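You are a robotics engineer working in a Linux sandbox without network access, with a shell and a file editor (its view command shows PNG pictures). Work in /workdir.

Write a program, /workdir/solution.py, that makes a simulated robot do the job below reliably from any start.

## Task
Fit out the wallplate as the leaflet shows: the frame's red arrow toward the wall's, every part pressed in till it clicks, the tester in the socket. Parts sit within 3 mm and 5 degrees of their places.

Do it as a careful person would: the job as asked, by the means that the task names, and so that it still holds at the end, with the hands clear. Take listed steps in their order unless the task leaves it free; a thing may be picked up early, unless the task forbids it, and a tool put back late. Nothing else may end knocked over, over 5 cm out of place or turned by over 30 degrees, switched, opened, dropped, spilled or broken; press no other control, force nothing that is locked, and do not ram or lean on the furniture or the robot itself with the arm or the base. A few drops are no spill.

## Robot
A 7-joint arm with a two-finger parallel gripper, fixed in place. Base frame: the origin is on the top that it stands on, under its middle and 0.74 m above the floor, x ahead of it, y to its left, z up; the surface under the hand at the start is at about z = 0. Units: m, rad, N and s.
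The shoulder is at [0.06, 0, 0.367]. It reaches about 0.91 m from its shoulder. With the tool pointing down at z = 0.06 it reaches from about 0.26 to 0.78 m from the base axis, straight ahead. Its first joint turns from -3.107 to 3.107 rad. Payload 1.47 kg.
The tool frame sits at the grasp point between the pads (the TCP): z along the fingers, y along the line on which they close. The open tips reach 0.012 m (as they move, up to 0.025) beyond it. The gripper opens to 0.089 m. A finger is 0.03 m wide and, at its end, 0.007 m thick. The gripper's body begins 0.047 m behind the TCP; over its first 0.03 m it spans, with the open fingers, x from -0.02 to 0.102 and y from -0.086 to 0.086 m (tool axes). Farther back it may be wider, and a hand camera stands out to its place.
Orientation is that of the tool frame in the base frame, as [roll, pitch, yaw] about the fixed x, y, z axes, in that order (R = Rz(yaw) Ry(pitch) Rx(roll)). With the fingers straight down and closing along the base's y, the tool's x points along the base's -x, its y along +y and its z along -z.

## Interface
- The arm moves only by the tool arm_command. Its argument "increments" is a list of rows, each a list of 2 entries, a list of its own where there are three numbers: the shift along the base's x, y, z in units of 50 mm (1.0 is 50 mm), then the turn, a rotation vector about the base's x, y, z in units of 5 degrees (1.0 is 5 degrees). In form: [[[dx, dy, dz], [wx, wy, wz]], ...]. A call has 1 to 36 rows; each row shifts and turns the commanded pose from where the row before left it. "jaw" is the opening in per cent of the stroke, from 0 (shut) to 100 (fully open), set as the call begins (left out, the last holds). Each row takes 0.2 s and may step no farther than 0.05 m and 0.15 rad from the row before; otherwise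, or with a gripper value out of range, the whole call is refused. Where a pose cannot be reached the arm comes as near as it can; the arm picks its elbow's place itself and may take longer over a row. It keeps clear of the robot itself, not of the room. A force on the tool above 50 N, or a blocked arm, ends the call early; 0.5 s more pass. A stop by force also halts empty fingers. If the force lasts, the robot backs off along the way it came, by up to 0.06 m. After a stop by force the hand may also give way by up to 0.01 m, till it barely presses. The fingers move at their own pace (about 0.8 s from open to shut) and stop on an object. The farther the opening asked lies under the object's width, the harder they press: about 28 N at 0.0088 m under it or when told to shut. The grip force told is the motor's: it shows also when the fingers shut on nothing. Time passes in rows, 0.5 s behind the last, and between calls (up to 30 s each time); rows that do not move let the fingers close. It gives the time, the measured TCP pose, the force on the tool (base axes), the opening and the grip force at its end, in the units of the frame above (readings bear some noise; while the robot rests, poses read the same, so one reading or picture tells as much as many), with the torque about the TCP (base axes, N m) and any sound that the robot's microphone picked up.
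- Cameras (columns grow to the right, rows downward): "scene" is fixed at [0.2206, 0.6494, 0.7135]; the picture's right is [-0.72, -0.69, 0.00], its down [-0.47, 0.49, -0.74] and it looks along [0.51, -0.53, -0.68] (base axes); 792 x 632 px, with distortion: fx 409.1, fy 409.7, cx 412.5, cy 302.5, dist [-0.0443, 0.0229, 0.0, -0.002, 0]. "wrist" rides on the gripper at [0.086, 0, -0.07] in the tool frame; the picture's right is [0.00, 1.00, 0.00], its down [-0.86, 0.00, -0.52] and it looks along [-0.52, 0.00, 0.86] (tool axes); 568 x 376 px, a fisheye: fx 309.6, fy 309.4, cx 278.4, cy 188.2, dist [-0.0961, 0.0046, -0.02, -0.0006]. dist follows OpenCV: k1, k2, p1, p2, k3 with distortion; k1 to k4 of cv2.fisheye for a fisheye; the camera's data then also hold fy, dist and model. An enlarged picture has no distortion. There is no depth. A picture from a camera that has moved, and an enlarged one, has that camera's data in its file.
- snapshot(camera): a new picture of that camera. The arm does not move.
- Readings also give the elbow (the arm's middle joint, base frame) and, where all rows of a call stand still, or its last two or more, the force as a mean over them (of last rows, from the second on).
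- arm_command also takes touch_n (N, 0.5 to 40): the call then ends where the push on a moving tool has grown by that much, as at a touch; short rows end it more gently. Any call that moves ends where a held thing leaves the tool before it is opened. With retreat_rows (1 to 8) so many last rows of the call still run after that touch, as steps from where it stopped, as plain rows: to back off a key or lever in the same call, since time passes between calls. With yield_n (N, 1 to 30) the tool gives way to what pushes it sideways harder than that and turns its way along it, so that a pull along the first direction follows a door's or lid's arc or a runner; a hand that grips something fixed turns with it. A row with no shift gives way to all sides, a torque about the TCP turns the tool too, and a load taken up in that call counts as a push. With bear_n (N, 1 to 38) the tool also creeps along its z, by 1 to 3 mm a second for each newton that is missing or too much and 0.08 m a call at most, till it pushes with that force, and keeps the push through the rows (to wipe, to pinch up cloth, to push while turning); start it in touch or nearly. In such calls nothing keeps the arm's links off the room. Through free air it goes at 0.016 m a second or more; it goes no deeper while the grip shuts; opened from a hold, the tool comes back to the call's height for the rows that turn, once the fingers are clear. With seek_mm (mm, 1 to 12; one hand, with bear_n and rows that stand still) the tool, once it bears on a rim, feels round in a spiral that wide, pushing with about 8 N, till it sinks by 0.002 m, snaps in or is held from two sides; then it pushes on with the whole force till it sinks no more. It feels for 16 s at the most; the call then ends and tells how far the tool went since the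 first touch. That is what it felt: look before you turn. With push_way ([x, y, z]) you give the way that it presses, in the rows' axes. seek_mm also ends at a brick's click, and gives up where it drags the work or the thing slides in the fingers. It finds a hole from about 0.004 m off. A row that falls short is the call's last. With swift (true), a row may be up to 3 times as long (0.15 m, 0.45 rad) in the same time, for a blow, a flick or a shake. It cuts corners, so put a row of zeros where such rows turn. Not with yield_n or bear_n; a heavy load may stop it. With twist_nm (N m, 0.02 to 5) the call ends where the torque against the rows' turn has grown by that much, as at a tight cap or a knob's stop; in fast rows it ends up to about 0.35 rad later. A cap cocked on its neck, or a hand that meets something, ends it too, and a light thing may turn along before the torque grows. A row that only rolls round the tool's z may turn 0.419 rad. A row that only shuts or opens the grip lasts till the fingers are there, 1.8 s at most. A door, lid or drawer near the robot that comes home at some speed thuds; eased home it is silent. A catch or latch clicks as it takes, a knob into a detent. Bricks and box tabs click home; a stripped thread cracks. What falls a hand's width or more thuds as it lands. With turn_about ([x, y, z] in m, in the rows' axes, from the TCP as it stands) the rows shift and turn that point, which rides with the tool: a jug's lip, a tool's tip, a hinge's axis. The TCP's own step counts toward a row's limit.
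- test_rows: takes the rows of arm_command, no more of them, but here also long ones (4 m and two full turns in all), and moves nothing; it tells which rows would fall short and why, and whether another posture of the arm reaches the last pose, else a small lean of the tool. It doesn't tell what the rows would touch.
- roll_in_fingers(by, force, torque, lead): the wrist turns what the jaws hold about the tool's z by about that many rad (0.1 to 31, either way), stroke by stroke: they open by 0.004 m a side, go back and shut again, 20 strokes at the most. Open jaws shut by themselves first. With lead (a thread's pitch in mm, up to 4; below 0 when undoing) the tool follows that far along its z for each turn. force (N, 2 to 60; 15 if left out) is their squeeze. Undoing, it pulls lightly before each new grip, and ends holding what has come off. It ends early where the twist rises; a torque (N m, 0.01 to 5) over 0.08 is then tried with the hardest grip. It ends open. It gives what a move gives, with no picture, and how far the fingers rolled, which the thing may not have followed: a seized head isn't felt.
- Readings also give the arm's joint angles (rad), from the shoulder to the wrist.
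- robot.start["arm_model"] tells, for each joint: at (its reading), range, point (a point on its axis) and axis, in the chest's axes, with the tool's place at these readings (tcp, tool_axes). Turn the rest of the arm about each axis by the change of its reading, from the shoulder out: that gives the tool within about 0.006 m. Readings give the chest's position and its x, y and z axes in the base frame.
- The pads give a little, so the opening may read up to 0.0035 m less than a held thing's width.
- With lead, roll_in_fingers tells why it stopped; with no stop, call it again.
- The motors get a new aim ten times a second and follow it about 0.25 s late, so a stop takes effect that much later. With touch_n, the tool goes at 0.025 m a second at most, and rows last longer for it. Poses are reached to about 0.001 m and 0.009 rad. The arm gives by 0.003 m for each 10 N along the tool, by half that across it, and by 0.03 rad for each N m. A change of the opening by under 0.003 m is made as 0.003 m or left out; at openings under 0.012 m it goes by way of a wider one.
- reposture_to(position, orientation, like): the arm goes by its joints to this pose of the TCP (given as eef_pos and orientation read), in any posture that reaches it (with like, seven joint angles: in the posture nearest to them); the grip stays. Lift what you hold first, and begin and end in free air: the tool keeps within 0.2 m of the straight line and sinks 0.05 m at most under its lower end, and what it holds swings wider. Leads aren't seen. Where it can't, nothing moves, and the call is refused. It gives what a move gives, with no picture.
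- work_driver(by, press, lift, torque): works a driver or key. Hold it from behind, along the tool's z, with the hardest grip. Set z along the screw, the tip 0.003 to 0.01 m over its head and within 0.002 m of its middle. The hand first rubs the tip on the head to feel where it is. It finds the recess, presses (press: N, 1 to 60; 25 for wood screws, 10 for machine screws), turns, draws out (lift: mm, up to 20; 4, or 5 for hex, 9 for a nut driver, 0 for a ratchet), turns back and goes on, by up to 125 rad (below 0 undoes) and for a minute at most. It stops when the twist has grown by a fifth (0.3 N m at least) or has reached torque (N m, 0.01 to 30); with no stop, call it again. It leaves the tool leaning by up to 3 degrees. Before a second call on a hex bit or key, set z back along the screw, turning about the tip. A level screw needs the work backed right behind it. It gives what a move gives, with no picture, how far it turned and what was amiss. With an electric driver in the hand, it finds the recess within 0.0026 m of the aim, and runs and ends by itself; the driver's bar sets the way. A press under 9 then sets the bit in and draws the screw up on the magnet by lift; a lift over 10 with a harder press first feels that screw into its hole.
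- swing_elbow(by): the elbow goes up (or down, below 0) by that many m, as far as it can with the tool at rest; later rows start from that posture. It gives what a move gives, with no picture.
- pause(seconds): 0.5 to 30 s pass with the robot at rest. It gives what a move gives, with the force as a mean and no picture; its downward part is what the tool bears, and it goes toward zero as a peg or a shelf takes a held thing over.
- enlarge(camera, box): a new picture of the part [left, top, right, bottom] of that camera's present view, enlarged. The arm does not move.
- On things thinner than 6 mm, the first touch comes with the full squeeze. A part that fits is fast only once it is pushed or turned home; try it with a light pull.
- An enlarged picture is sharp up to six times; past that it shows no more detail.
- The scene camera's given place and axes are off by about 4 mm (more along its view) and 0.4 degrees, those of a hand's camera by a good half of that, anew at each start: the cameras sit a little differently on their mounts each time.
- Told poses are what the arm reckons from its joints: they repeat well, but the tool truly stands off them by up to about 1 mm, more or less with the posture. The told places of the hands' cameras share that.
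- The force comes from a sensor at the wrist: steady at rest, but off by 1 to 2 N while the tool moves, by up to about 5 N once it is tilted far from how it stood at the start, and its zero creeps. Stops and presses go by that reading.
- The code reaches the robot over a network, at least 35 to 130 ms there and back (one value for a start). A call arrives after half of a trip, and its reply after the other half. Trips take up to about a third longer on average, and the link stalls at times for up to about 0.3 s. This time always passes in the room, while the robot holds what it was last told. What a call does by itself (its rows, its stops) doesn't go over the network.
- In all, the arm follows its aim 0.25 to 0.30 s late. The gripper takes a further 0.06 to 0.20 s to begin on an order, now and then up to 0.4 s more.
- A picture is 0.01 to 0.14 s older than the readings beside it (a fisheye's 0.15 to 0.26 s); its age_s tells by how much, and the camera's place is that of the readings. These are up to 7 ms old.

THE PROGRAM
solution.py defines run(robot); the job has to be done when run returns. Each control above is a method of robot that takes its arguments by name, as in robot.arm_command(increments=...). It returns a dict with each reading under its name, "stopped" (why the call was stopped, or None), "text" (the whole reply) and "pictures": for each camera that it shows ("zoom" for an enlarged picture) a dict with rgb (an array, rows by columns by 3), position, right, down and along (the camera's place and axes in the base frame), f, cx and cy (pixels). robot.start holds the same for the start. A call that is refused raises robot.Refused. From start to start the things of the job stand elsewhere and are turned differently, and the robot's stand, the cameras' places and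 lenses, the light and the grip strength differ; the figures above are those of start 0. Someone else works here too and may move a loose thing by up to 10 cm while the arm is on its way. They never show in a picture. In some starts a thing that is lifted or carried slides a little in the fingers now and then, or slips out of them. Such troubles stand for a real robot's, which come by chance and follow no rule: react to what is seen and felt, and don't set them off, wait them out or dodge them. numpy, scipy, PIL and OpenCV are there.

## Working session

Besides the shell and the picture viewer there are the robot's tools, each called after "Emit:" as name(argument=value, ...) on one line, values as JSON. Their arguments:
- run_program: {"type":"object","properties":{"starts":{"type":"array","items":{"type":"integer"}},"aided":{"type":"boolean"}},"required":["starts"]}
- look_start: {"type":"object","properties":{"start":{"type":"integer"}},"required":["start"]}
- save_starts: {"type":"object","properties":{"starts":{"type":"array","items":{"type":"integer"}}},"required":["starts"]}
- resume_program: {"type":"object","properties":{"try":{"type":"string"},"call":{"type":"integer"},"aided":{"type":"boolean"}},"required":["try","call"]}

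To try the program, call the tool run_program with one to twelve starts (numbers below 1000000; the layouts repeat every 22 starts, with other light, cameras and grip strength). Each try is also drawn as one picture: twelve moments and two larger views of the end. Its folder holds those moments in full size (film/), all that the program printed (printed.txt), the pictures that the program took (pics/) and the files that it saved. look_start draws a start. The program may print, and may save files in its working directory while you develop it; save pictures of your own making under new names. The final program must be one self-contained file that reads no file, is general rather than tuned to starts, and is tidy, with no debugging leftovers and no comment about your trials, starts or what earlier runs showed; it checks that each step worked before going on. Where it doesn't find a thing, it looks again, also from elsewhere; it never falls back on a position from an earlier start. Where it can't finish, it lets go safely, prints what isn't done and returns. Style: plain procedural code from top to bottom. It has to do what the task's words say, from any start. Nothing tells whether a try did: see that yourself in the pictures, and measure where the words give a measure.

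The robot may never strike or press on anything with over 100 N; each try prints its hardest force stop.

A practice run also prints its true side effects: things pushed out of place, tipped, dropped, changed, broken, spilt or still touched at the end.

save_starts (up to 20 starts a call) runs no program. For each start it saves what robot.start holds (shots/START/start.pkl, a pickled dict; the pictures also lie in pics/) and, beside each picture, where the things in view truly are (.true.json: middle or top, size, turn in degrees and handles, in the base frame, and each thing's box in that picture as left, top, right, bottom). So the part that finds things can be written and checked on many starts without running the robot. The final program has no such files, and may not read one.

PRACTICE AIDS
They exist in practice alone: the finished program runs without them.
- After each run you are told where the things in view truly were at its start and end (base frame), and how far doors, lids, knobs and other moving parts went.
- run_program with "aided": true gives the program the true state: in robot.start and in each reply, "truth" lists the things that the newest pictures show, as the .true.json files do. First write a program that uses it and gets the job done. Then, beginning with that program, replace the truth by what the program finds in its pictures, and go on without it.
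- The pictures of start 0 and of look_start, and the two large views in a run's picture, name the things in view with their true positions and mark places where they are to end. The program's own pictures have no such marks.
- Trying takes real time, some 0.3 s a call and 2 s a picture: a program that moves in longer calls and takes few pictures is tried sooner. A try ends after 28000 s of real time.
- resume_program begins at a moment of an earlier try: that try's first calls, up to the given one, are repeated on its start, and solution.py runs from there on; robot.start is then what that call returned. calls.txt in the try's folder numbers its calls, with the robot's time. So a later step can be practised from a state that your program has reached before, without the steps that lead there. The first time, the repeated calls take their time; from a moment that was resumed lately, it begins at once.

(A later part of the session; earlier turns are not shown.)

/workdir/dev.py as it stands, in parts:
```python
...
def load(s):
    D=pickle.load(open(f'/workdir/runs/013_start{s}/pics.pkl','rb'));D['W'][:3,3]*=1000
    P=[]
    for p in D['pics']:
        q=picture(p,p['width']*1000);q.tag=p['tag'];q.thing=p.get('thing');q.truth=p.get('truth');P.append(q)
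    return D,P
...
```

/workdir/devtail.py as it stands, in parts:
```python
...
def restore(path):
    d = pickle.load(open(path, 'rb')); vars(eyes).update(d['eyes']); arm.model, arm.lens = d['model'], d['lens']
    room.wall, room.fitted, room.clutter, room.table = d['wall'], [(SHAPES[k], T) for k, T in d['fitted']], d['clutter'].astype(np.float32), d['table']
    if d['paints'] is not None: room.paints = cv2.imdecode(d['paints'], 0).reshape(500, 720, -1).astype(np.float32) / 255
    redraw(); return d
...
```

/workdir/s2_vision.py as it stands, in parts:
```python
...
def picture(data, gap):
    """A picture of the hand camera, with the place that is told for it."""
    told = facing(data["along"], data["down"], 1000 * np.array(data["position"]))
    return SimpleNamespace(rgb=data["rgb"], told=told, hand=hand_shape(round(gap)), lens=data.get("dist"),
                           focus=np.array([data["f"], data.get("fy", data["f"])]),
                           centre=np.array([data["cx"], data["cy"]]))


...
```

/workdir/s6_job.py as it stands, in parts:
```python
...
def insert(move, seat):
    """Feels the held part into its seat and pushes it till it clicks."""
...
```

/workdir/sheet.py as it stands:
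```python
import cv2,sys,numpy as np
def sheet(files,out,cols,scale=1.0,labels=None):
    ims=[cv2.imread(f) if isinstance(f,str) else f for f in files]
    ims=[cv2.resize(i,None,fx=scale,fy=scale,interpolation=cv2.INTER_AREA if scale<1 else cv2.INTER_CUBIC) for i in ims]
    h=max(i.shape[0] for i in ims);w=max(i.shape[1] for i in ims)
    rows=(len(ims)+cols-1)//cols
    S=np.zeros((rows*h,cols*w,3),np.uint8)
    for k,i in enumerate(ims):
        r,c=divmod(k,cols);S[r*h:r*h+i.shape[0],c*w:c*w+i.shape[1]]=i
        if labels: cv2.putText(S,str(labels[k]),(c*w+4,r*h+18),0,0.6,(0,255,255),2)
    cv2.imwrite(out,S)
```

Emit:
run_program(starts=[0,5,13,20], aided=true)

```text
start 0: the program ran to its end; ended at 1008 s after 594 calls; force stops 0; side effects: none; picture: runs/017_start0/film.png
truly, at the start (base frame, m): grey support frame middle [0.365, 0.366, 0.006], turned 55.0 degrees; white switch module middle [0.636, 0.323, 0.011], turned 151.0 degrees; white switch module middle [0.276, 0.04, 0.011], turned -78.0 degrees; blue dimmer module middle [0.567, 0.091, 0.012], turned -8.0 degrees; yellow bell push module middle [0.678, 0.219, 0.011], turned 82.0 degrees; black aerial module middle [0.539, 0.566, 0.012], turned -22.0 degrees; red socket module middle [0.328, 0.244, 0.011], turned 116.0 degrees; white cover plate middle [0.384, -0.144, 0.006], turned -81.0 degrees; white dimmer knob middle [0.376, 0.048, 0.008], turned 77.0 degrees; orange socket tester middle [0.277, 0.179, 0.011], turned -176.0 degrees; leaflet middle [0.709, -0.02, 0.133], turned -137.0 degrees; blue adaptor middle [0.255, -0.184, 0.021], turned -135.0 degrees; pressure gauge middle [0.202, -0.117, 0.023], turned -135.0 degrees; long brown pipe middle [0.202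, -0.237, 0.043], turned -135.0 degrees; short brown pipe middle [0.149, -0.184, 0.026], turned -135.0 degrees
truly, at the end (base frame, m): white switch module middle [0.53, 0.185, 0.05], turned 44.0 degrees; white switch module middle [0.477, 0.166, 0.05], turned -136.0 degrees; blue dimmer module middle [0.495, 0.149, 0.054], turned -135.0 degrees; yellow bell push module middle [0.513, 0.202, 0.05], turned 44.0 degrees; black aerial module middle [0.495, 0.219, 0.053], turned -135.0 degrees; red socket module middle [0.46, 0.184, 0.048], turned -135.0 degrees; white cover plate middle [0.495, 0.184, 0.06], turned -135.0 degrees; white dimmer knob middle [0.495, 0.149, 0.073], turned 68.0 degrees; orange socket tester middle [0.46, 0.183, 0.07], turned -135.0 degrees; leaflet middle [0.709, -0.02, 0.133], turned -137.0 degrees; pressure gauge middle [0.202, -0.117, 0.023], turned -135.0 degrees; blue adaptor middle [0.255, -0.184, 0.021], turned -135.0 degrees
0.3  0.3  0.6]
  hold 0.7 [ 0.1 -0.1  0.8] [-0.1 -0.2  0.1]
  touch [ 0.5 -0.1  4.7] None None
STEP 8 tester call 532 t 868 cpu 97
  identify tester tester 0.82 [277.7 166.3  11.1] [   5. -125. -125.]
  margin 36
  move True 3.8 lean 55 35 gap 54 [460. 184.  56.]
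  identify tester tester 0.78 [277.3 166.   11.1] [   4. -125. -125.]
  picked 38.0 of 38 [-0.  -0.8 -0.7]
  hold 0.89 [-1.5  0.1  2.3] [ 0.   1.  -0.2]
  touch [-0.  -1.2 13.8] stopped in row 12: the force on the tool changed by as much as was asked; the commanded pose now lies on the row's line, as far along as the tool got None
    STOP 556 arm_command stopped in row 5: it sank and bears again, or is held from two sides; the commanded pose is now the measured one
  seek [ 0.  -1.6  6.1] stopped in row 5: it sank and bears again, or is held from two sides; the commanded pose is now the measured one None
    STOP 557 arm_command stopped in row 5: it sank and bears again, or is held from two sides; the commanded pose is now the measured one
  seek [-0.3  0.1  5.6] stopped in row 5: it sank and bears again, or is held from two sides; the commanded pose is now the measured one None
  hold 0.89 [-0.2  0.1 -0.4] [-0.1  0.2  0. ]
  touch [ 0.4 -0.8 14.2] stopped in row 12: the force on the tool changed by as much as was asked; the commanded pose now lies on the row's line, as far along as the tool got None
    STOP 563 arm_command stopped in row 5: it sank and bears again, or is held from two sides; the commanded pose is now the measured one
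  seek [-0.3 -2.1  5.9] stopped in row 5: it sank and bears again, or is held from two sides; the commanded pose is now the measured one None
  seek [1.3 0.1 3.1] None None
  push 12 [1.3 0.5 1.9] None None [-1.2, -0.4, 11.6]
  push 20 [ 1.   0.2 -2.3] None snap [-3.0, -1.8, 19.0]
  eased [ 1.3 -0.2 -1.5]
STEP 9 knob call 569 t 969 cpu 104
  identify knob knob 0.91 [376.2  47.8   0.1] [-0.  0.  9.]
  move True 0.6 lean 15 15 gap 36 [494. 150.  64.]
  identify knob knob 0.82 [376.9  48.5   0.1] [-0.  0. 11.]
  picked 20.0 of 20 [-0.2  0.6  0.1]
  hold 0.7 [-0.3  0.   0.9] [0.  0.7 0. ]
  touch [-0.4  0.9  2.6] stopped in row 8: the force on the tool changed by as much as was asked; the commanded pose now lies on the row's line, as far along as the tool got None
  push 12 [-1.2  1.5  2. ] None None [-2.9, -1.9, 11.3]
    HEARD 591 arm_command snap, snap
  push 20 [-0.5  1.5 -0.5] None snap, snap [-8.3, -4.3, 21.3]
  eased [-0.3  1.3 -0.5]
END call 594 t 1008 cpu 108

start 5: the program ran to its end; ended at 89 s after 70 calls; force stops 0; side effects: wp frame is still touched; picture: runs/017_start5/film.png
truly, at the start (base frame, m): grey support frame middle [0.694, 0.255, 0.006], turned -54.0 degrees; white switch module middle [0.6, 0.37, 0.011], turned 167.0 degrees; white switch module middle [0.419, 0.237, 0.011], turned -13.0 degrees; blue dimmer module middle [0.192, 0.18, 0.012], turned -5.0 degrees; yellow bell push module middle [0.519, 0.255, 0.011], turned 141.0 degrees; black aerial module middle [0.483, 0.432, 0.012], turned -166.0 degrees; red socket module middle [0.557, 0.496, 0.011], turned -83.0 degrees; white cover plate middle [0.387, -0.107, 0.006], turned -41.0 degrees; white dimmer knob middle [0.607, 0.015, 0.008], turned 97.0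 degrees; orange socket tester middle [0.314, -0.018, 0.011], turned -16.0 degrees
truly, at the end (base frame, m): grey support frame middle [0.654, 0.216, 0.006], turned -55.0 degrees; white switch module middle [0.6, 0.37, 0.011], turned 167.0 degrees; white switch module middle [0.419, 0.237, 0.011], turned -13.0 degrees; blue dimmer module middle [0.192, 0.18, 0.012], turned -5.0 degrees; yellow bell push module middle [0.519, 0.255, 0.011], turned 141.0 degrees; black aerial module middle [0.483, 0.432, 0.012], turned -166.0 degrees; red socket module middle [0.557, 0.496, 0.011], turned -83.0 degrees; white cover plate middle [0.387, -0.107, 0.006], turned -41.0 degrees; white dimmer knob middle [0.607, 0.015, 0.008], turned 97.0 degrees; orange socket tester middle [0.314, -0.018, 0.011], turned -16.0 degrees; leaflet middle [0.668, -0.14, 0.133], turned -135.0 degrees
wall [495.1 113.8  52.5] [   0.14    0.07 -135.12] 0.46 0.58 1170 [-0.5  0.  -2.3] [-0.03  0.22 -0.14]
STEP 0 frame call 58 t 66 cpu 7
  identify frame frame 0.87 [693.8 255.5  12.5] [ -0.  -0. 126.]
  margin 126
  move True 0.6 lean 0 0 gap 36.6 [495. 114.  55.]
  identify frame frame 0.88 [693.7 255.2  12.5] [  0.   0. -54.]
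Traceback (most recent call last):
  File "solution.py", line 1347, in run
    try: (experiment if 'experiment' in globals() else real_run)(robot)
         ~~~~~~~~~~~~~~~~~~~~~~~~~~~~~~~~~~~~~~~~~~~~~~~~~~~~~~~^^^^^^^
  File "solution.py", line 1314, in run
    bring(seat, find(seat.kind))
    ~~~~~^^^^^^^^^^^^^^^^^^^^^^^
  File "solution.py", line 1290, in bring
    pick(seat.kind, T, move.grasp)
    ~~~~^^^^^^^^^^^^^^^^^^^^^^^^^^
  File "solution.py", line 1189, in pick
    raise RuntimeError(f"the fingers met something on their way to the {kind} part")
RuntimeError: the fingers met something on their way to the frame part

END call 70 t 89 cpu 10

start 13: the program ran to its end; ended at 1096 s after 617 calls; force stops 0; side effects: wp tester is still touched; picture: runs/017_start13/film.png
truly, at the start (base frame, m): grey support frame middle [0.667, 0.198, 0.006], turned -43.0 degrees; white switch module middle [0.69, 0.332, 0.011], turned -125.0 degrees; white switch module middle [0.399, -0.051, 0.011], turned 75.0 degrees; blue dimmer module middle [0.432, 0.315, 0.012], turned 136.0 degrees; yellow bell push module middle [0.47, 0.263, 0.011], turned 45.0 degrees; black aerial module middle [0.562, 0.454, 0.012], turned -40.0 degrees; red socket module middle [0.603, 0.278, 0.011], turned -155.0 degrees; white cover plate middle [0.328, -0.154, 0.006], turned -42.0 degrees; white dimmer knob middle [0.345, -0.018, 0.008], turned -4.0 degrees; orange socket tester middle [0.317, 0.058, 0.011], turned 23.0 degrees; leaflet middle [0.633, -0.15, 0.133], turned -138.0 degrees; blue adaptor middle [0.255, -0.254, 0.021], turned -135.0 degrees; pressure gauge middle [0.202, -0.187, 0.023], turned -135.0 degrees; long brown pipe middle [0.202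, -0.308, 0.043], turned -135.0 degrees; short brown pipe middle [0.149, -0.254, 0.026], turned -135.0 degrees; white test cap middle [0.127, -0.134, 0.013], turned -135.0 degrees
truly, at the end (base frame, m): white switch module middle [0.477, 0.095, 0.05], turned -134.0 degrees; white switch module middle [0.53, 0.114, 0.05], turned 44.0 degrees; blue dimmer module middle [0.494, 0.078, 0.055], turned 45.0 degrees; yellow bell push module middle [0.513, 0.131, 0.049], turned -135.0 degrees; black aerial module middle [0.495, 0.148, 0.053], turned -135.0 degrees; red socket module middle [0.46, 0.113, 0.048], turned -135.0 degrees; white cover plate middle [0.495, 0.114, 0.06], turned -135.0 degrees; white dimmer knob middle [0.345, -0.018, 0.008], turned -4.0 degrees; orange socket tester middle [0.463, 0.11, 0.123], turned -135.0 degrees; leaflet middle [0.633, -0.15, 0.133], turned -138.0 degrees; pressure gauge middle [0.202, -0.187, 0.023], turned -135.0 degrees; blue adaptor middle [0.255, -0.254, 0.021], turned -135.0 degrees; white test cap middle [0.127, -0.134, 0.013], turned -135.0 degrees
ommanded pose is now the measured one None
    STOP 602 arm_command stopped in row 5: it sank and bears again, or is held from two sides; the commanded pose is now the measured one
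  seek [-0.3 -4.3  5.7] stopped in row 5: it sank and bears again, or is held from two sides; the commanded pose is now the measured one None
  hold 0.66 [0.1 0.1 0.2] [0.  0.3 0.1]
  touch [-0.5 -0.5 17.8] stopped in row 10: the force on the tool changed by as much as was asked; the commanded pose now lies on the row's line, as far along as the tool got None
    STOP 608 arm_command stopped in row 5: it sank and bears again, or is held from two sides; the commanded pose is now the measured one
  seek [ 0.1 -5.3 12.8] stopped in row 5: it sank and bears again, or is held from two sides; the commanded pose is now the measured one None
    STOP 609 arm_command stopped in row 5: it sank and bears again, or is held from two sides; the commanded pose is now the measured one
  seek [ 0.7 -4.9  5.5] stopped in row 5: it sank and bears again, or is held from two sides; the commanded pose is now the measured one None
  hold 0.69 [-0.2  0.2  0.2] [-0.1  0.  -0.1]
  touch [ 0.2 -0.6 19.9] stopped in row 9: the force on the tool changed by as much as was asked; the commanded pose now lies on the row's line, as far along as the tool got None
    STOP 615 arm_command stopped in row 5: it sank and bears again, or is held from two sides; the commanded pose is now the measured one
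  seek [ 0.1 -5.7 10.9] stopped in row 5: it sank and bears again, or is held from two sides; the commanded pose is now the measured one None
    STOP 616 arm_command stopped in row 5: it sank and bears again, or is held from two sides; the commanded pose is now the measured one
  seek [ 0.1 -4.1  4.9] stopped in row 5: it sank and bears again, or is held from two sides; the commanded pose is now the measured one None
Traceback (most recent call last):
  File "solution.py", line 1347, in run
    try: (experiment if 'experiment' in globals() else real_run)(robot)
         ~~~~~~~~~~~~~~~~~~~~~~~~~~~~~~~~~~~~~~~~~~~~~~~~~~~~~~~^^^^^^^
  File "solution.py", line 1314, in run
    bring(seat, find(seat.kind))
    ~~~~~^^^^^^^^^^^^^^^^^^^^^^^
  File "solution.py", line 1292, in bring
    insert(move, seat)
    ~~~~~~^^^^^^^^^^^^
  File "solution.py", line 1259, in insert
    raise RuntimeError(f"the {kind} part would not go into its seat")
RuntimeError: the tester part would not go into its seat

END call 617 t 1096 cpu 104

start 20: the program ran to its end; ended at 51 s after 37 calls; force stops 0; side effects: none; picture: runs/017_start20/film.png
truly, at the start (base frame, m): grey support frame middle [0.661, -0.304, 0.006], turned 164.0 degrees; white switch module middle [0.789, -0.274, 0.011], turned -117.0 degrees; white switch module middle [0.324, -0.271, 0.011], turned 107.0 degrees; blue dimmer module middle [0.271, -0.19, 0.012], turned -152.0 degrees; yellow bell push module middle [0.662, -0.141, 0.011], turned -26.0 degrees; black aerial module middle [0.774, -0.133, 0.012], turned -84.0 degrees; red socket module middle [0.488, -0.334, 0.011], turned 12.0 degrees; white cover plate middle [0.195, -0.337, 0.006], turned -61.0 degrees; white dimmer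 knob middle [0.509, -0.092, 0.008], turned 123.0 degrees; orange socket tester middle [0.359, -0.129, 0.011], turned 158.0 degrees
truly, at the end (base frame, m): grey support frame middle [0.661, -0.304, 0.006], turned 164.0 degrees; white switch module middle [0.789, -0.274, 0.011], turned -117.0 degrees; white switch module middle [0.324, -0.271, 0.011], turned 107.0 degrees; blue dimmer module middle [0.271, -0.19, 0.012], turned -152.0 degrees; yellow bell push module middle [0.662, -0.141, 0.011], turned -26.0 degrees; black aerial module middle [0.774, -0.133, 0.012], turned -84.0 degrees; red socket module middle [0.488, -0.334, 0.011], turned 12.0 degrees; white cover plate middle [0.195, -0.337, 0.006], turned -61.0 degrees; white dimmer knob middle [0.509, -0.092, 0.008], turned 123.0 degrees; orange socket tester middle [0.359, -0.129, 0.011], turned 158.0 degrees; pressure gauge middle [0.06, -0.225, 0.023], turned 180.0 degrees; blue adaptor middle [0.05, -0.31, 0.021], turned 180.0 degrees; long brown pipe middle [-0.025, -0.31, 0.043], turned 180.0 degrees; short brown pipe middle [-0.025, -0.235, 0.026], turned 180.0 degrees; white test cap middle [0.045, -0.135, 0.013], turned 180.0 degrees; orange strainer washer middle [-0.025, -0.165, 0.008], turned 180.0 degrees
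wall [ 479.3 -219.7   52.5] [  -0.12   -0.22 -179.97] 0.4 0.48 1175 [-0.3  1.3  4.5] [-0.23  0.04 -0.09]
    REFUSED 34 reposture_to it found no way there; nothing moved
STEP 0 frame call 37 t 50 cpu 11
Traceback (most recent call last):
  File "solution.py", line 1347, in run
    try: (experiment if 'experiment' in globals() else real_run)(robot)
         ~~~~~~~~~~~~~~~~~~~~~~~~~~~~~~~~~~~~~~~~~~~~~~~~~~~~~~~^^^^^^^
  File "solution.py", line 1314, in run
    bring(seat, find(seat.kind))
                ~~~~^^^^^^^^^^^
  File "solution.py", line 1168, in find
    if (T := examine(kind, place, rests(kind))) is not None:
             ~~~~~~~^^^^^^^^^^^^^^^^^^^^^^^^^^
  File "solution.py", line 1149, in examine
    pics = [look_at(place + 12 * UP, half)]
            ~~~~~~~^^^^^^^^^^^^^^^^^^^^^^^
  File "solution.py", line 1073, in look_at
    raise RuntimeError("there is no place to look from")
RuntimeError: there is no place to look from

END call 37 t 50 cpu 14
```

```bash
cd /workdir; f() { grep -v "STOP.*it sank" $1 | sed 's/stopped in row [0-9]*: //; s/the force on the tool changed.*got/T/; s/it sank and.*measured one/S/; s/None//g' ; }; f runs/017_start0/printed.txt | head -150 | cut -c1-110 | grep -v identify
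```

```text
wall [494.7 184.8  52.5] [  -0.05    0.08 -134.83] 0.32 0.58 1064 [ 0.1 -1.  -0.4] [-0.22 -0.09 -0.4 ]
STEP 0 frame call 58 t 69 cpu 7
  margin 126
  move True 0.7 lean 0 0 gap 36.6 [495. 185.  55.]
  picked 27.2 of 27.6 [-0.3 -0.1 -0.6]
  hold 0.9 [-0.7  0.2  3.2] [ 0.1  3.2 -0.2]
  touch [0.1 0.3 0.8] T 
  push 12 [-0.1  0.3  0.4]   [-4.6, -3.5, 11.9]
  push 20 [ 0.5  0.2 -0.7]  snap [-9.1, -5.8, 20.3]
  eased [ 0.5  0.2 -0.7]
STEP 1 black call 85 t 115 cpu 10
  move False 2.9 lean 55 31 gap 62.9 [425. 438.  22.]
  picked 46.8 of 46.9 [-0.3  0.7  0.2]
  hold 0.98 [-1.1  0.2  0.4] [-0.   0.4  0.2]
  set [-0.3 -0.3 -0.5]
  move True 0.6 lean 0 0 gap 58 [495. 220.  55.]
  picked 42.0 of 42 [-0.2  0.5 -0.1]
  hold 0.96 [-1.5  0.5  1.7] [ 0.2  1.3 -0.2]
  touch [ 0.8 -0.4 -0.4] T 
  push 12 [ 0.1 -0.6 -1.1]   [-5.0, -1.3, 12.8]
  push 20 [ 0.4 -1.  -2. ]  snap [-9.8, -4.1, 20.8]
  eased [ 0.5 -1.1 -1.9]
STEP 2 yellow call 133 t 195 cpu 19
  move False 1.0 lean 0 0 gap 62.9 [466. 405.  12.]
  picked 46.8 of 46.9 [ 0.5 -0.2  0.3]
  hold 0.93 [-1.3  0.1  1.8] [ 0.1 -1.3 -0.1]
  set [-0.5 -0.4 -1.5]
  move False 2.5 lean 30 56 gap 62.9 [460. 405.  22.]
  picked 46.8 of 46.9 [-0.2 -0.3 -0.6]
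    REFUSED 169 reposture_to it found no way there; nothing moved
  hold 0.97 [-1.3  0.2  1.8] [ 0.1 -1.3 -0.3]
  set [-0.1 -0.1 -0.8]
  move True 0.5 lean 0 0 gap 58 [512. 203.  55.]
  picked 42.0 of 42 [-0.5 -0.3  0.6]
  hold 0.98 [-0.5  0.1  0.8] [0.1 0.4 0. ]
  touch [-0.1  0.5  4. ] T 
  seek [ 1.4 -0.7  3.4] S 
  push 12 [ 1.3 -0.4  1.7]   [-5.2, -2.8, 11.0]
  push 20 [ 1.  -0.3  1.6]   [-8.9, -4.7, 20.6]
  push 30 [ 1.  -0.2  1.4]   [-13.0, -6.5, 29.4]
  eased [ 1.  -0.5  1.6]
STEP 3 white call 203 t 314 cpu 32
  move False 0.8 lean 0 0 gap 62.9 [460. 411.  12.]
  picked 46.8 of 46.9 [-0.1  0.9  1.1]
  hold 0.9 [-1.8 -0.   1.9] [ 0.2 -0.7 -0.1]
  set [-0.3 -0.3 -2. ]
  move False 2.6 lean 30 56 gap 62.9 [455. 410.  22.]
  picked 46.8 of 46.9 [-0.5  0.   0.5]
  hold 0.98 [-1.4  0.1  2.5] [0.  0.7 0.1]
  set [ 0.1  0.2 -0.9]
  move True 0.5 lean 0 0 gap 58 [530. 185.  55.]
  picked 42.0 of 42 [ 0.4 -0.4  1. ]
  hold 0.98 [-1.3  0.1  2. ] [ 0.   0.6 -0.2]
  touch [-0.  -0.1  3.2] T 
  push 12 [-0.  -0.1  1.3]   [-4.4, -2.0, 11.2]
  push 20 [-0.2  0.1  1.1]   [-7.5, -2.9, 19.6]
  push 30 [ 0.1  0.1 -0.1]   [-12.4, -4.8, 29.9]
  eased [ 0.7 -0.4  1.3]
STEP 4 red call 270 t 421 cpu 47
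  move False 1.5 lean 0 0 gap 62.9 [398. 351.  12.]
  picked 46.8 of 46.9 [-0.4  0.5  0.2]
  hold 0.94 [-0.1  0.   0.7] [ 0.1  3.6 -0.2]
  set [-0.3  0.6 -0.5]
  move False 2.4 lean 30 55 gap 62.9 [398. 352.  22.]
  picked 46.8 of 46.9 [-0.3 -0.4  0.2]
  hold 0.98 [-1.1 -0.1  1.6] [0.1 2.5 0.1]
  set [-0.3  0.6  0.6]
  margin 16
  margin 26
  move True 1.1 lean 0 0 gap 58 [460. 184.  55.]
  picked 42.0 of 42 [-0.8 -0.4  0.1]
  hold 1.0 [ 0.9  0.2 -0.3] [-0.2 -0.3  0.2]
  touch [-0.2 -0.   1.3] T 
  push 12 [-0.4  0.   0.9]   [-4.2, -2.0, 12.0]
  push 20 [-0.2 -0.3 -0. ]  snap [-8.0, -3.8, 17.9]
  eased [-0.2 -0.3  0.1]
STEP 5 white call 345 t 538 cpu 62
  move False 3.6 lean 16 16 gap 47.4 [336. 298.  12.]
  picked 30.4 of 31.4 [-0.9  0.6 -0.1]
  hold 0.96 [-0.6 -0.4  1.2] [-0.  -0.  -0.5]
  set [-0.3  0.1 -1. ]
  move False 2.8 lean 55 31 gap 62.9 [340. 300.  22.]
  picked 46.8 of 46.9 [ 0.2 -0.2  0.3]
  hold 0.99 [-0.8  0.2  1.1] [ 0.   0.2 -0.2]
  set [-0.4  0.  -1.1]
  move True 0.6 lean 0 0 gap 58 [477. 167.  55.]
  picked 42.0 of 42 [-0.5  0.9  0.5]
  hold 0.93 [-0.4  0.1  0.8] [0.  0.2 0.1]
  touch [-0.1 -0.4  3.7] T 
  seek [ 1.7 -0.3  3.5] S 
  seek [ 2.4 -0.7  2.9] S 
  push 12 [ 2.4 -0.5  2.4]   [-5.0, -2.6, 12.5]
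  push 20 [ 2.4 -0.4  2.1]   [-8.1, -3.8, 19.4]
  push 30 [ 2.5 -0.3  1.8]   [-12.4, -5.7, 29.2]
  eased [ 2.8 -0.8  2.9]
STEP 6 blue call 432 t 699 cpu 78
  move False 3.8 lean 0 0 gap 67.61159943934851 [401. 355.  12.]
  picked 50.0 of 51.6 [-0.1  0.3 -0.4]
  set [0.1 0.6 0.2]
  move False 2.4 lean 45 41 gap 62.9 [400. 355.  22.]
  picked 46.8 of 46.9 [-0.2 -0.3  0.3]
  hold 0.99 [0.  0.1 1.5] [-0.2 -0.1  0. ]
  set [-0.7 -0.5 -1.2]
  move True 0.6 lean 0 0 gap 58 [494. 150.  55.]
  picked 42.0 of 42 [ 0.2 -0.2 -0.1]
  hold 0.99 [-1.8  0.3  2. ] [-0.1  0.9 -0.3]
  touch [-0.2 -0.3 18.4] T 
  seek [ 0.3 -0.6  3.6] S 
  seek [3.4 0.1 2.2] S 
  push 12 [3.2 0.4 1.5]   [-5.1, -2.1, 12.0]
  push 20 [3.  0.5 1. ]   [-8.3, -3.0, 19.2]
  push 30 [3.  0.7 0.6]   [-12.4, -5.2, 28.6]
  eased [3.3 0.1 2.6]
```

```bash
cd /workdir && ls runs/017_start0/film runs/017_start0/ | head -40; ls runs/017_start0/pics | tail -4; tail -8 runs/017_start20/calls.txt | cut -c1-250
```

```text
runs/017_start0/:
calls.txt
film
film.png
pics
printed.txt
solution.py
state0.pkl
state1.pkl
state2.pkl
state3.pkl
state4.pkl
state5.pkl
state6.pkl
state7.pkl
state8.pkl
state9.pkl

runs/017_start0/film:
00_0s.png
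01_39s.png
02_75s.png
03_114s.png
04_163s.png
05_234s.png
06_340s.png
07_467s.png
08_642s.png
09_751s.png
10_883s.png
11_1008s.png
634_zoom.json
634_zoom.png
643_zoom.json
643_zoom.png
29 38.6 s pause
30 38.7 s enlarge
31 40.9 s arm_command
32 43.3 s reposture_to
33 44.7 s reposture_to
34 49.3 s arm_command
35 50.4 s pause
36 50.5 s snapshot
```

View /workdir/runs/017_start0/film.png

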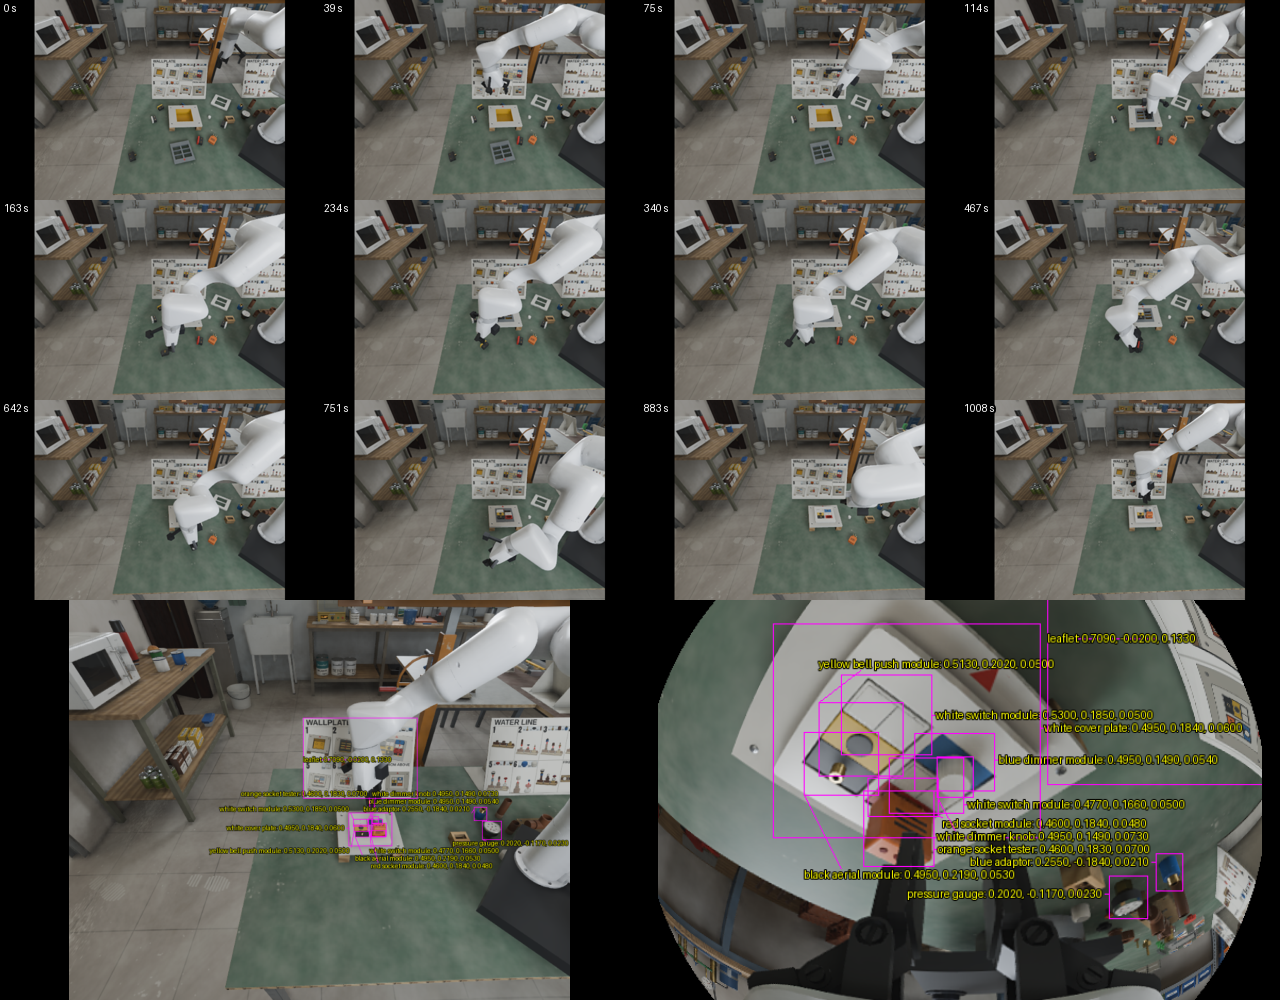

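```bash
cd /workdir && cat > lg.sh <<'E'
#!/bin/bash
grep -v "STOP.*it sank" $1/${2:-printed.txt} | sed 's/stopped in row [0-9]*: //; s/the force on the tool changed.*got/T/; s/it sank and.*measured one/S/; s/None//g; s/  */ /g' | cut -c1-120
E
chmod +x lg.sh; ./lg.sh runs/017_start13 | grep -E "STEP|touch|push|eased|REF|STOP|margin" | head -60; ./lg.sh runs/017_start13 | sed -n '/STEP 8/,$p' | head -22; ./lg.sh runs/017_start0 | sed -n '/STEP 7/,/STEP 8/p'; python3 - <<'E'
import sys;sys.path.insert(0,'/workdir')
from dev import *
exec(open('/workdir/devtail.py').read().split('real_run')[0])
restore('/workdir/runs/017_start20/state0.pkl')
j=json.load(open(sorted(glob.glob('/workdir/runs/017_start20/pics/*wrist.json'))[-1]));print(j)
E
```

```text
STEP 0 frame call 58 t 72 cpu 7
 margin 120
 touch [-0. 0.3 0.8] T 
 push 12 [-0.9 0.7 0.6] [-2.2, -0.9, 10.8]
 push 20 [-1. 1.1 0.1] [-5.4, -1.6, 19.5]
 push 30 [-0.4 0.6 -0.7] snap [-12.5, -3.1, 29.5]
 eased [-0.3 0.6 -0.6]
STEP 1 black call 86 t 123 cpu 10
 touch [-0.3 -0.7 18.5] T 
 push 12 [-0. -1. -1.] [-4.4, -1.3, 10.3]
 push 20 [ 0.3 -1.5 -2.1] snap [-9.6, -2.7, 21.7]
 eased [ 0.5 -1.5 -2. ]
STEP 2 yellow call 132 t 201 cpu 19
 touch [-0.8 0.7 15.5] T 
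 push 12 [1.4 1.2 2.8] [-3.5, -2.4, 10.4]
 push 20 [1.4 1.4 2.4] [-8.1, -4.1, 19.8]
 push 30 [1.3 1.3 2.1] [-12.5, -5.8, 28.9]
 eased [1.4 1.2 3.1]
STEP 3 white call 213 t 339 cpu 33
 touch [ 0. -0. 5.2] T 
 touch [-0.2 -0.5 18.6] T 
 push 12 [-0.1 -0.5 1.1] [-4.8, -1.2, 11.9]
 push 20 [ 0.2 -0.4 0. ] snap [-7.7, -2.1, 19.3]
 eased [ 0.4 -1. 1.2]
STEP 4 red call 301 t 510 cpu 50
 margin 4
 margin 3
 margin 15
 margin 15
 touch [-0.9 -0.2 0.5] T 
 push 12 [-1.2 0.6 0.2] [-2.0, -1.3, 11.6]
 push 20 [-0.7 0.2 -1.1] snap [-6.0, -1.8, 19.9]
 eased [-0.7 0.1 -1.1]
STEP 5 white call 376 t 636 cpu 64
 touch [ 0. 0.5 19.9] T 
 touch [ 0.1 -0.4 18.9] T 
 push 12 [-1. -0.2 2.3] [-3.9, -1.3, 13.1]
 push 20 [-1.3 -0.3 1.6] [-6.5, -1.5, 20.9]
 push 30 [-1.2 -0.2 1.4] [-9.5, -2.4, 29.3]
 eased [-0.9 -0.4 1.8]
STEP 6 blue call 445 t 770 cpu 78
 touch [-0.3 -0.6 18.6] T 
 push 12 [ 0.8 -1.9 2.5] [1.1, -1.4, 11.3]
 push 20 [ 0.7 -1.6 2.2] [-3.0, -2.6, 20.0]
 push 30 [ 0.8 -1.4 2. ] [-6.9, -4.4, 29.9]
 eased [ 1.2 -2.6 4.2]
STEP 7 cover call 496 t 874 cpu 89
 REFUSED 515 reposture_to it found no way there; nothing moved
 REFUSED 517 reposture_to it found no way there; nothing moved
 touch [-0.1 0.1 5.1] 
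STEP 8 tester call 526 t 922 cpu 92
 REFUSED 536 reposture_to it found no way there; nothing moved
 margin 0
 margin 20
 margin 63
 margin 3
 margin 87
 touch [-0.1 -0.1 24.5] T 
 touch [-0.5 -0.5 17.8] T 
 touch [ 0.2 -0.6 19.9] T 
STEP 8 tester call 526 t 922 cpu 92
 identify tester tester 0.13 [ -41.4 -288.8 45. ] [-142. -111. 0.]
 REFUSED 536 reposture_to it found no way there; nothing moved
 identify tester tester 0.1 [ 142. -251.6 45. ] [ 46. 174. 0.]
 identify tester tester 0.84 [312.4 69.7 11.1] [89. 18. 18.]
 margin 0
 margin 20
 margin 63
 move False 1.7 lean 15 15 gap 54 [361. 261. 11.]
 identify tester tester 0.73 [312.1 69.6 11.5] [89. 19. 19.]
 picked 38.1 of 38 [-0.3 -0.4 -0.1]
 hold 0.85 [-1.3 0.4 1.3] [ 0. -1. 0.]
 set [ 0.3 0.6 -0.9]
 identify tester tester 0.72 [362.9 262.6 11.1] [52. 91. 91.]
 margin 3
 margin 87
 move True 3.7 lean 45 45 gap 54 [460. 113. 56.]
 identify tester tester 0.81 [362.3 262.8 11. ] [53. 90. 91.]
 picked 38.1 of 38 [ 0.3 0.5 -1.3]
 hold 0.68 [-2.5 0.3 3.3] [ 0. -1.7 0.2]
 touch [-0.1 -0.1 24.5] T 
 seek [ 0.6 -5.6 11.7] S 
STEP 7 cover call 509 t 834 cpu 94
 identify cover cover 0.93 [ 384.7 -143.4 11. ] [-0. -0. 99.]
 move True 1.2 lean 0 0 gap 22.2 [495. 185. 63.]
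 identify cover cover 0.93 [ 384.6 -143.3 11. ] [-0. -0. 99.]
 picked 6.0 of 6.2 [-0.3 0.3 0.6]
 hold 0.7 [ 0.1 -0.1 0.8] [-0.1 -0.2 0.1]
 touch [ 0.5 -0.1 4.7] 
STEP 8 tester call 532 t 868 cpu 97
{'position': [0.1693, -0.3535, 0.4206], 'right': [-0.956, -0.2933, 0.0034], 'down': [-0.2497, 0.8194, 0.5159], 'along': [-0.1541, 0.4924, -0.8566], 'f': 309.6, 'cx': 278.4, 'cy': 188.2, 'fy': 309.4, 'dist': [-0.0961, 0.0046, -0.02, -0.0006], 'model': 'fisheye', 'age_s': 0.229}
```

```bash
cd /workdir && cat >> dev.py <<'E'
exec(open('/workdir/devtail.py').read().split('real_run')[0])
def shot(run,n,gap=60):
    f=sorted(glob.glob(f'/workdir/runs/{run}/pics/*.json'))[n] if isinstance(n,int) else f'/workdir/runs/{run}/pics/{n}.json'
    d=json.load(open(f));d['rgb']=cv2.imread(f[:-5]+'.png')[:,:,::-1].copy();p=picture(d,gap);p.name=f.split('/')[-1][:-5];return p
def shots(run,lo=0,hi=9999): return [f.split('/')[-1][:-5] for f in sorted(glob.glob(f'/workdir/runs/{run}/pics/*.json'),key=lambda f:int(f.split('/')[-1].split('_')[0])) if 'true' not in f and lo<=int(f.split('/')[-1].split('_')[0])<=hi]
E
python3 - <<'E'
from dev import *
print(shots('017_start13',330,430))
ims=[shot('017_start13',n).rgb[:,:,::-1] for n in shots('017_start13',330,430)]
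sheet(ims[:12],'tmp/a.png',4,0.6)
E
```

```text
['335_zoom', '351_zoom', '359_zoom', '366_zoom', '376_zoom', '383_zoom', '389_zoom', '397_zoom', '401_zoom', '406_zoom', '415_zoom', '428_zoom']
```

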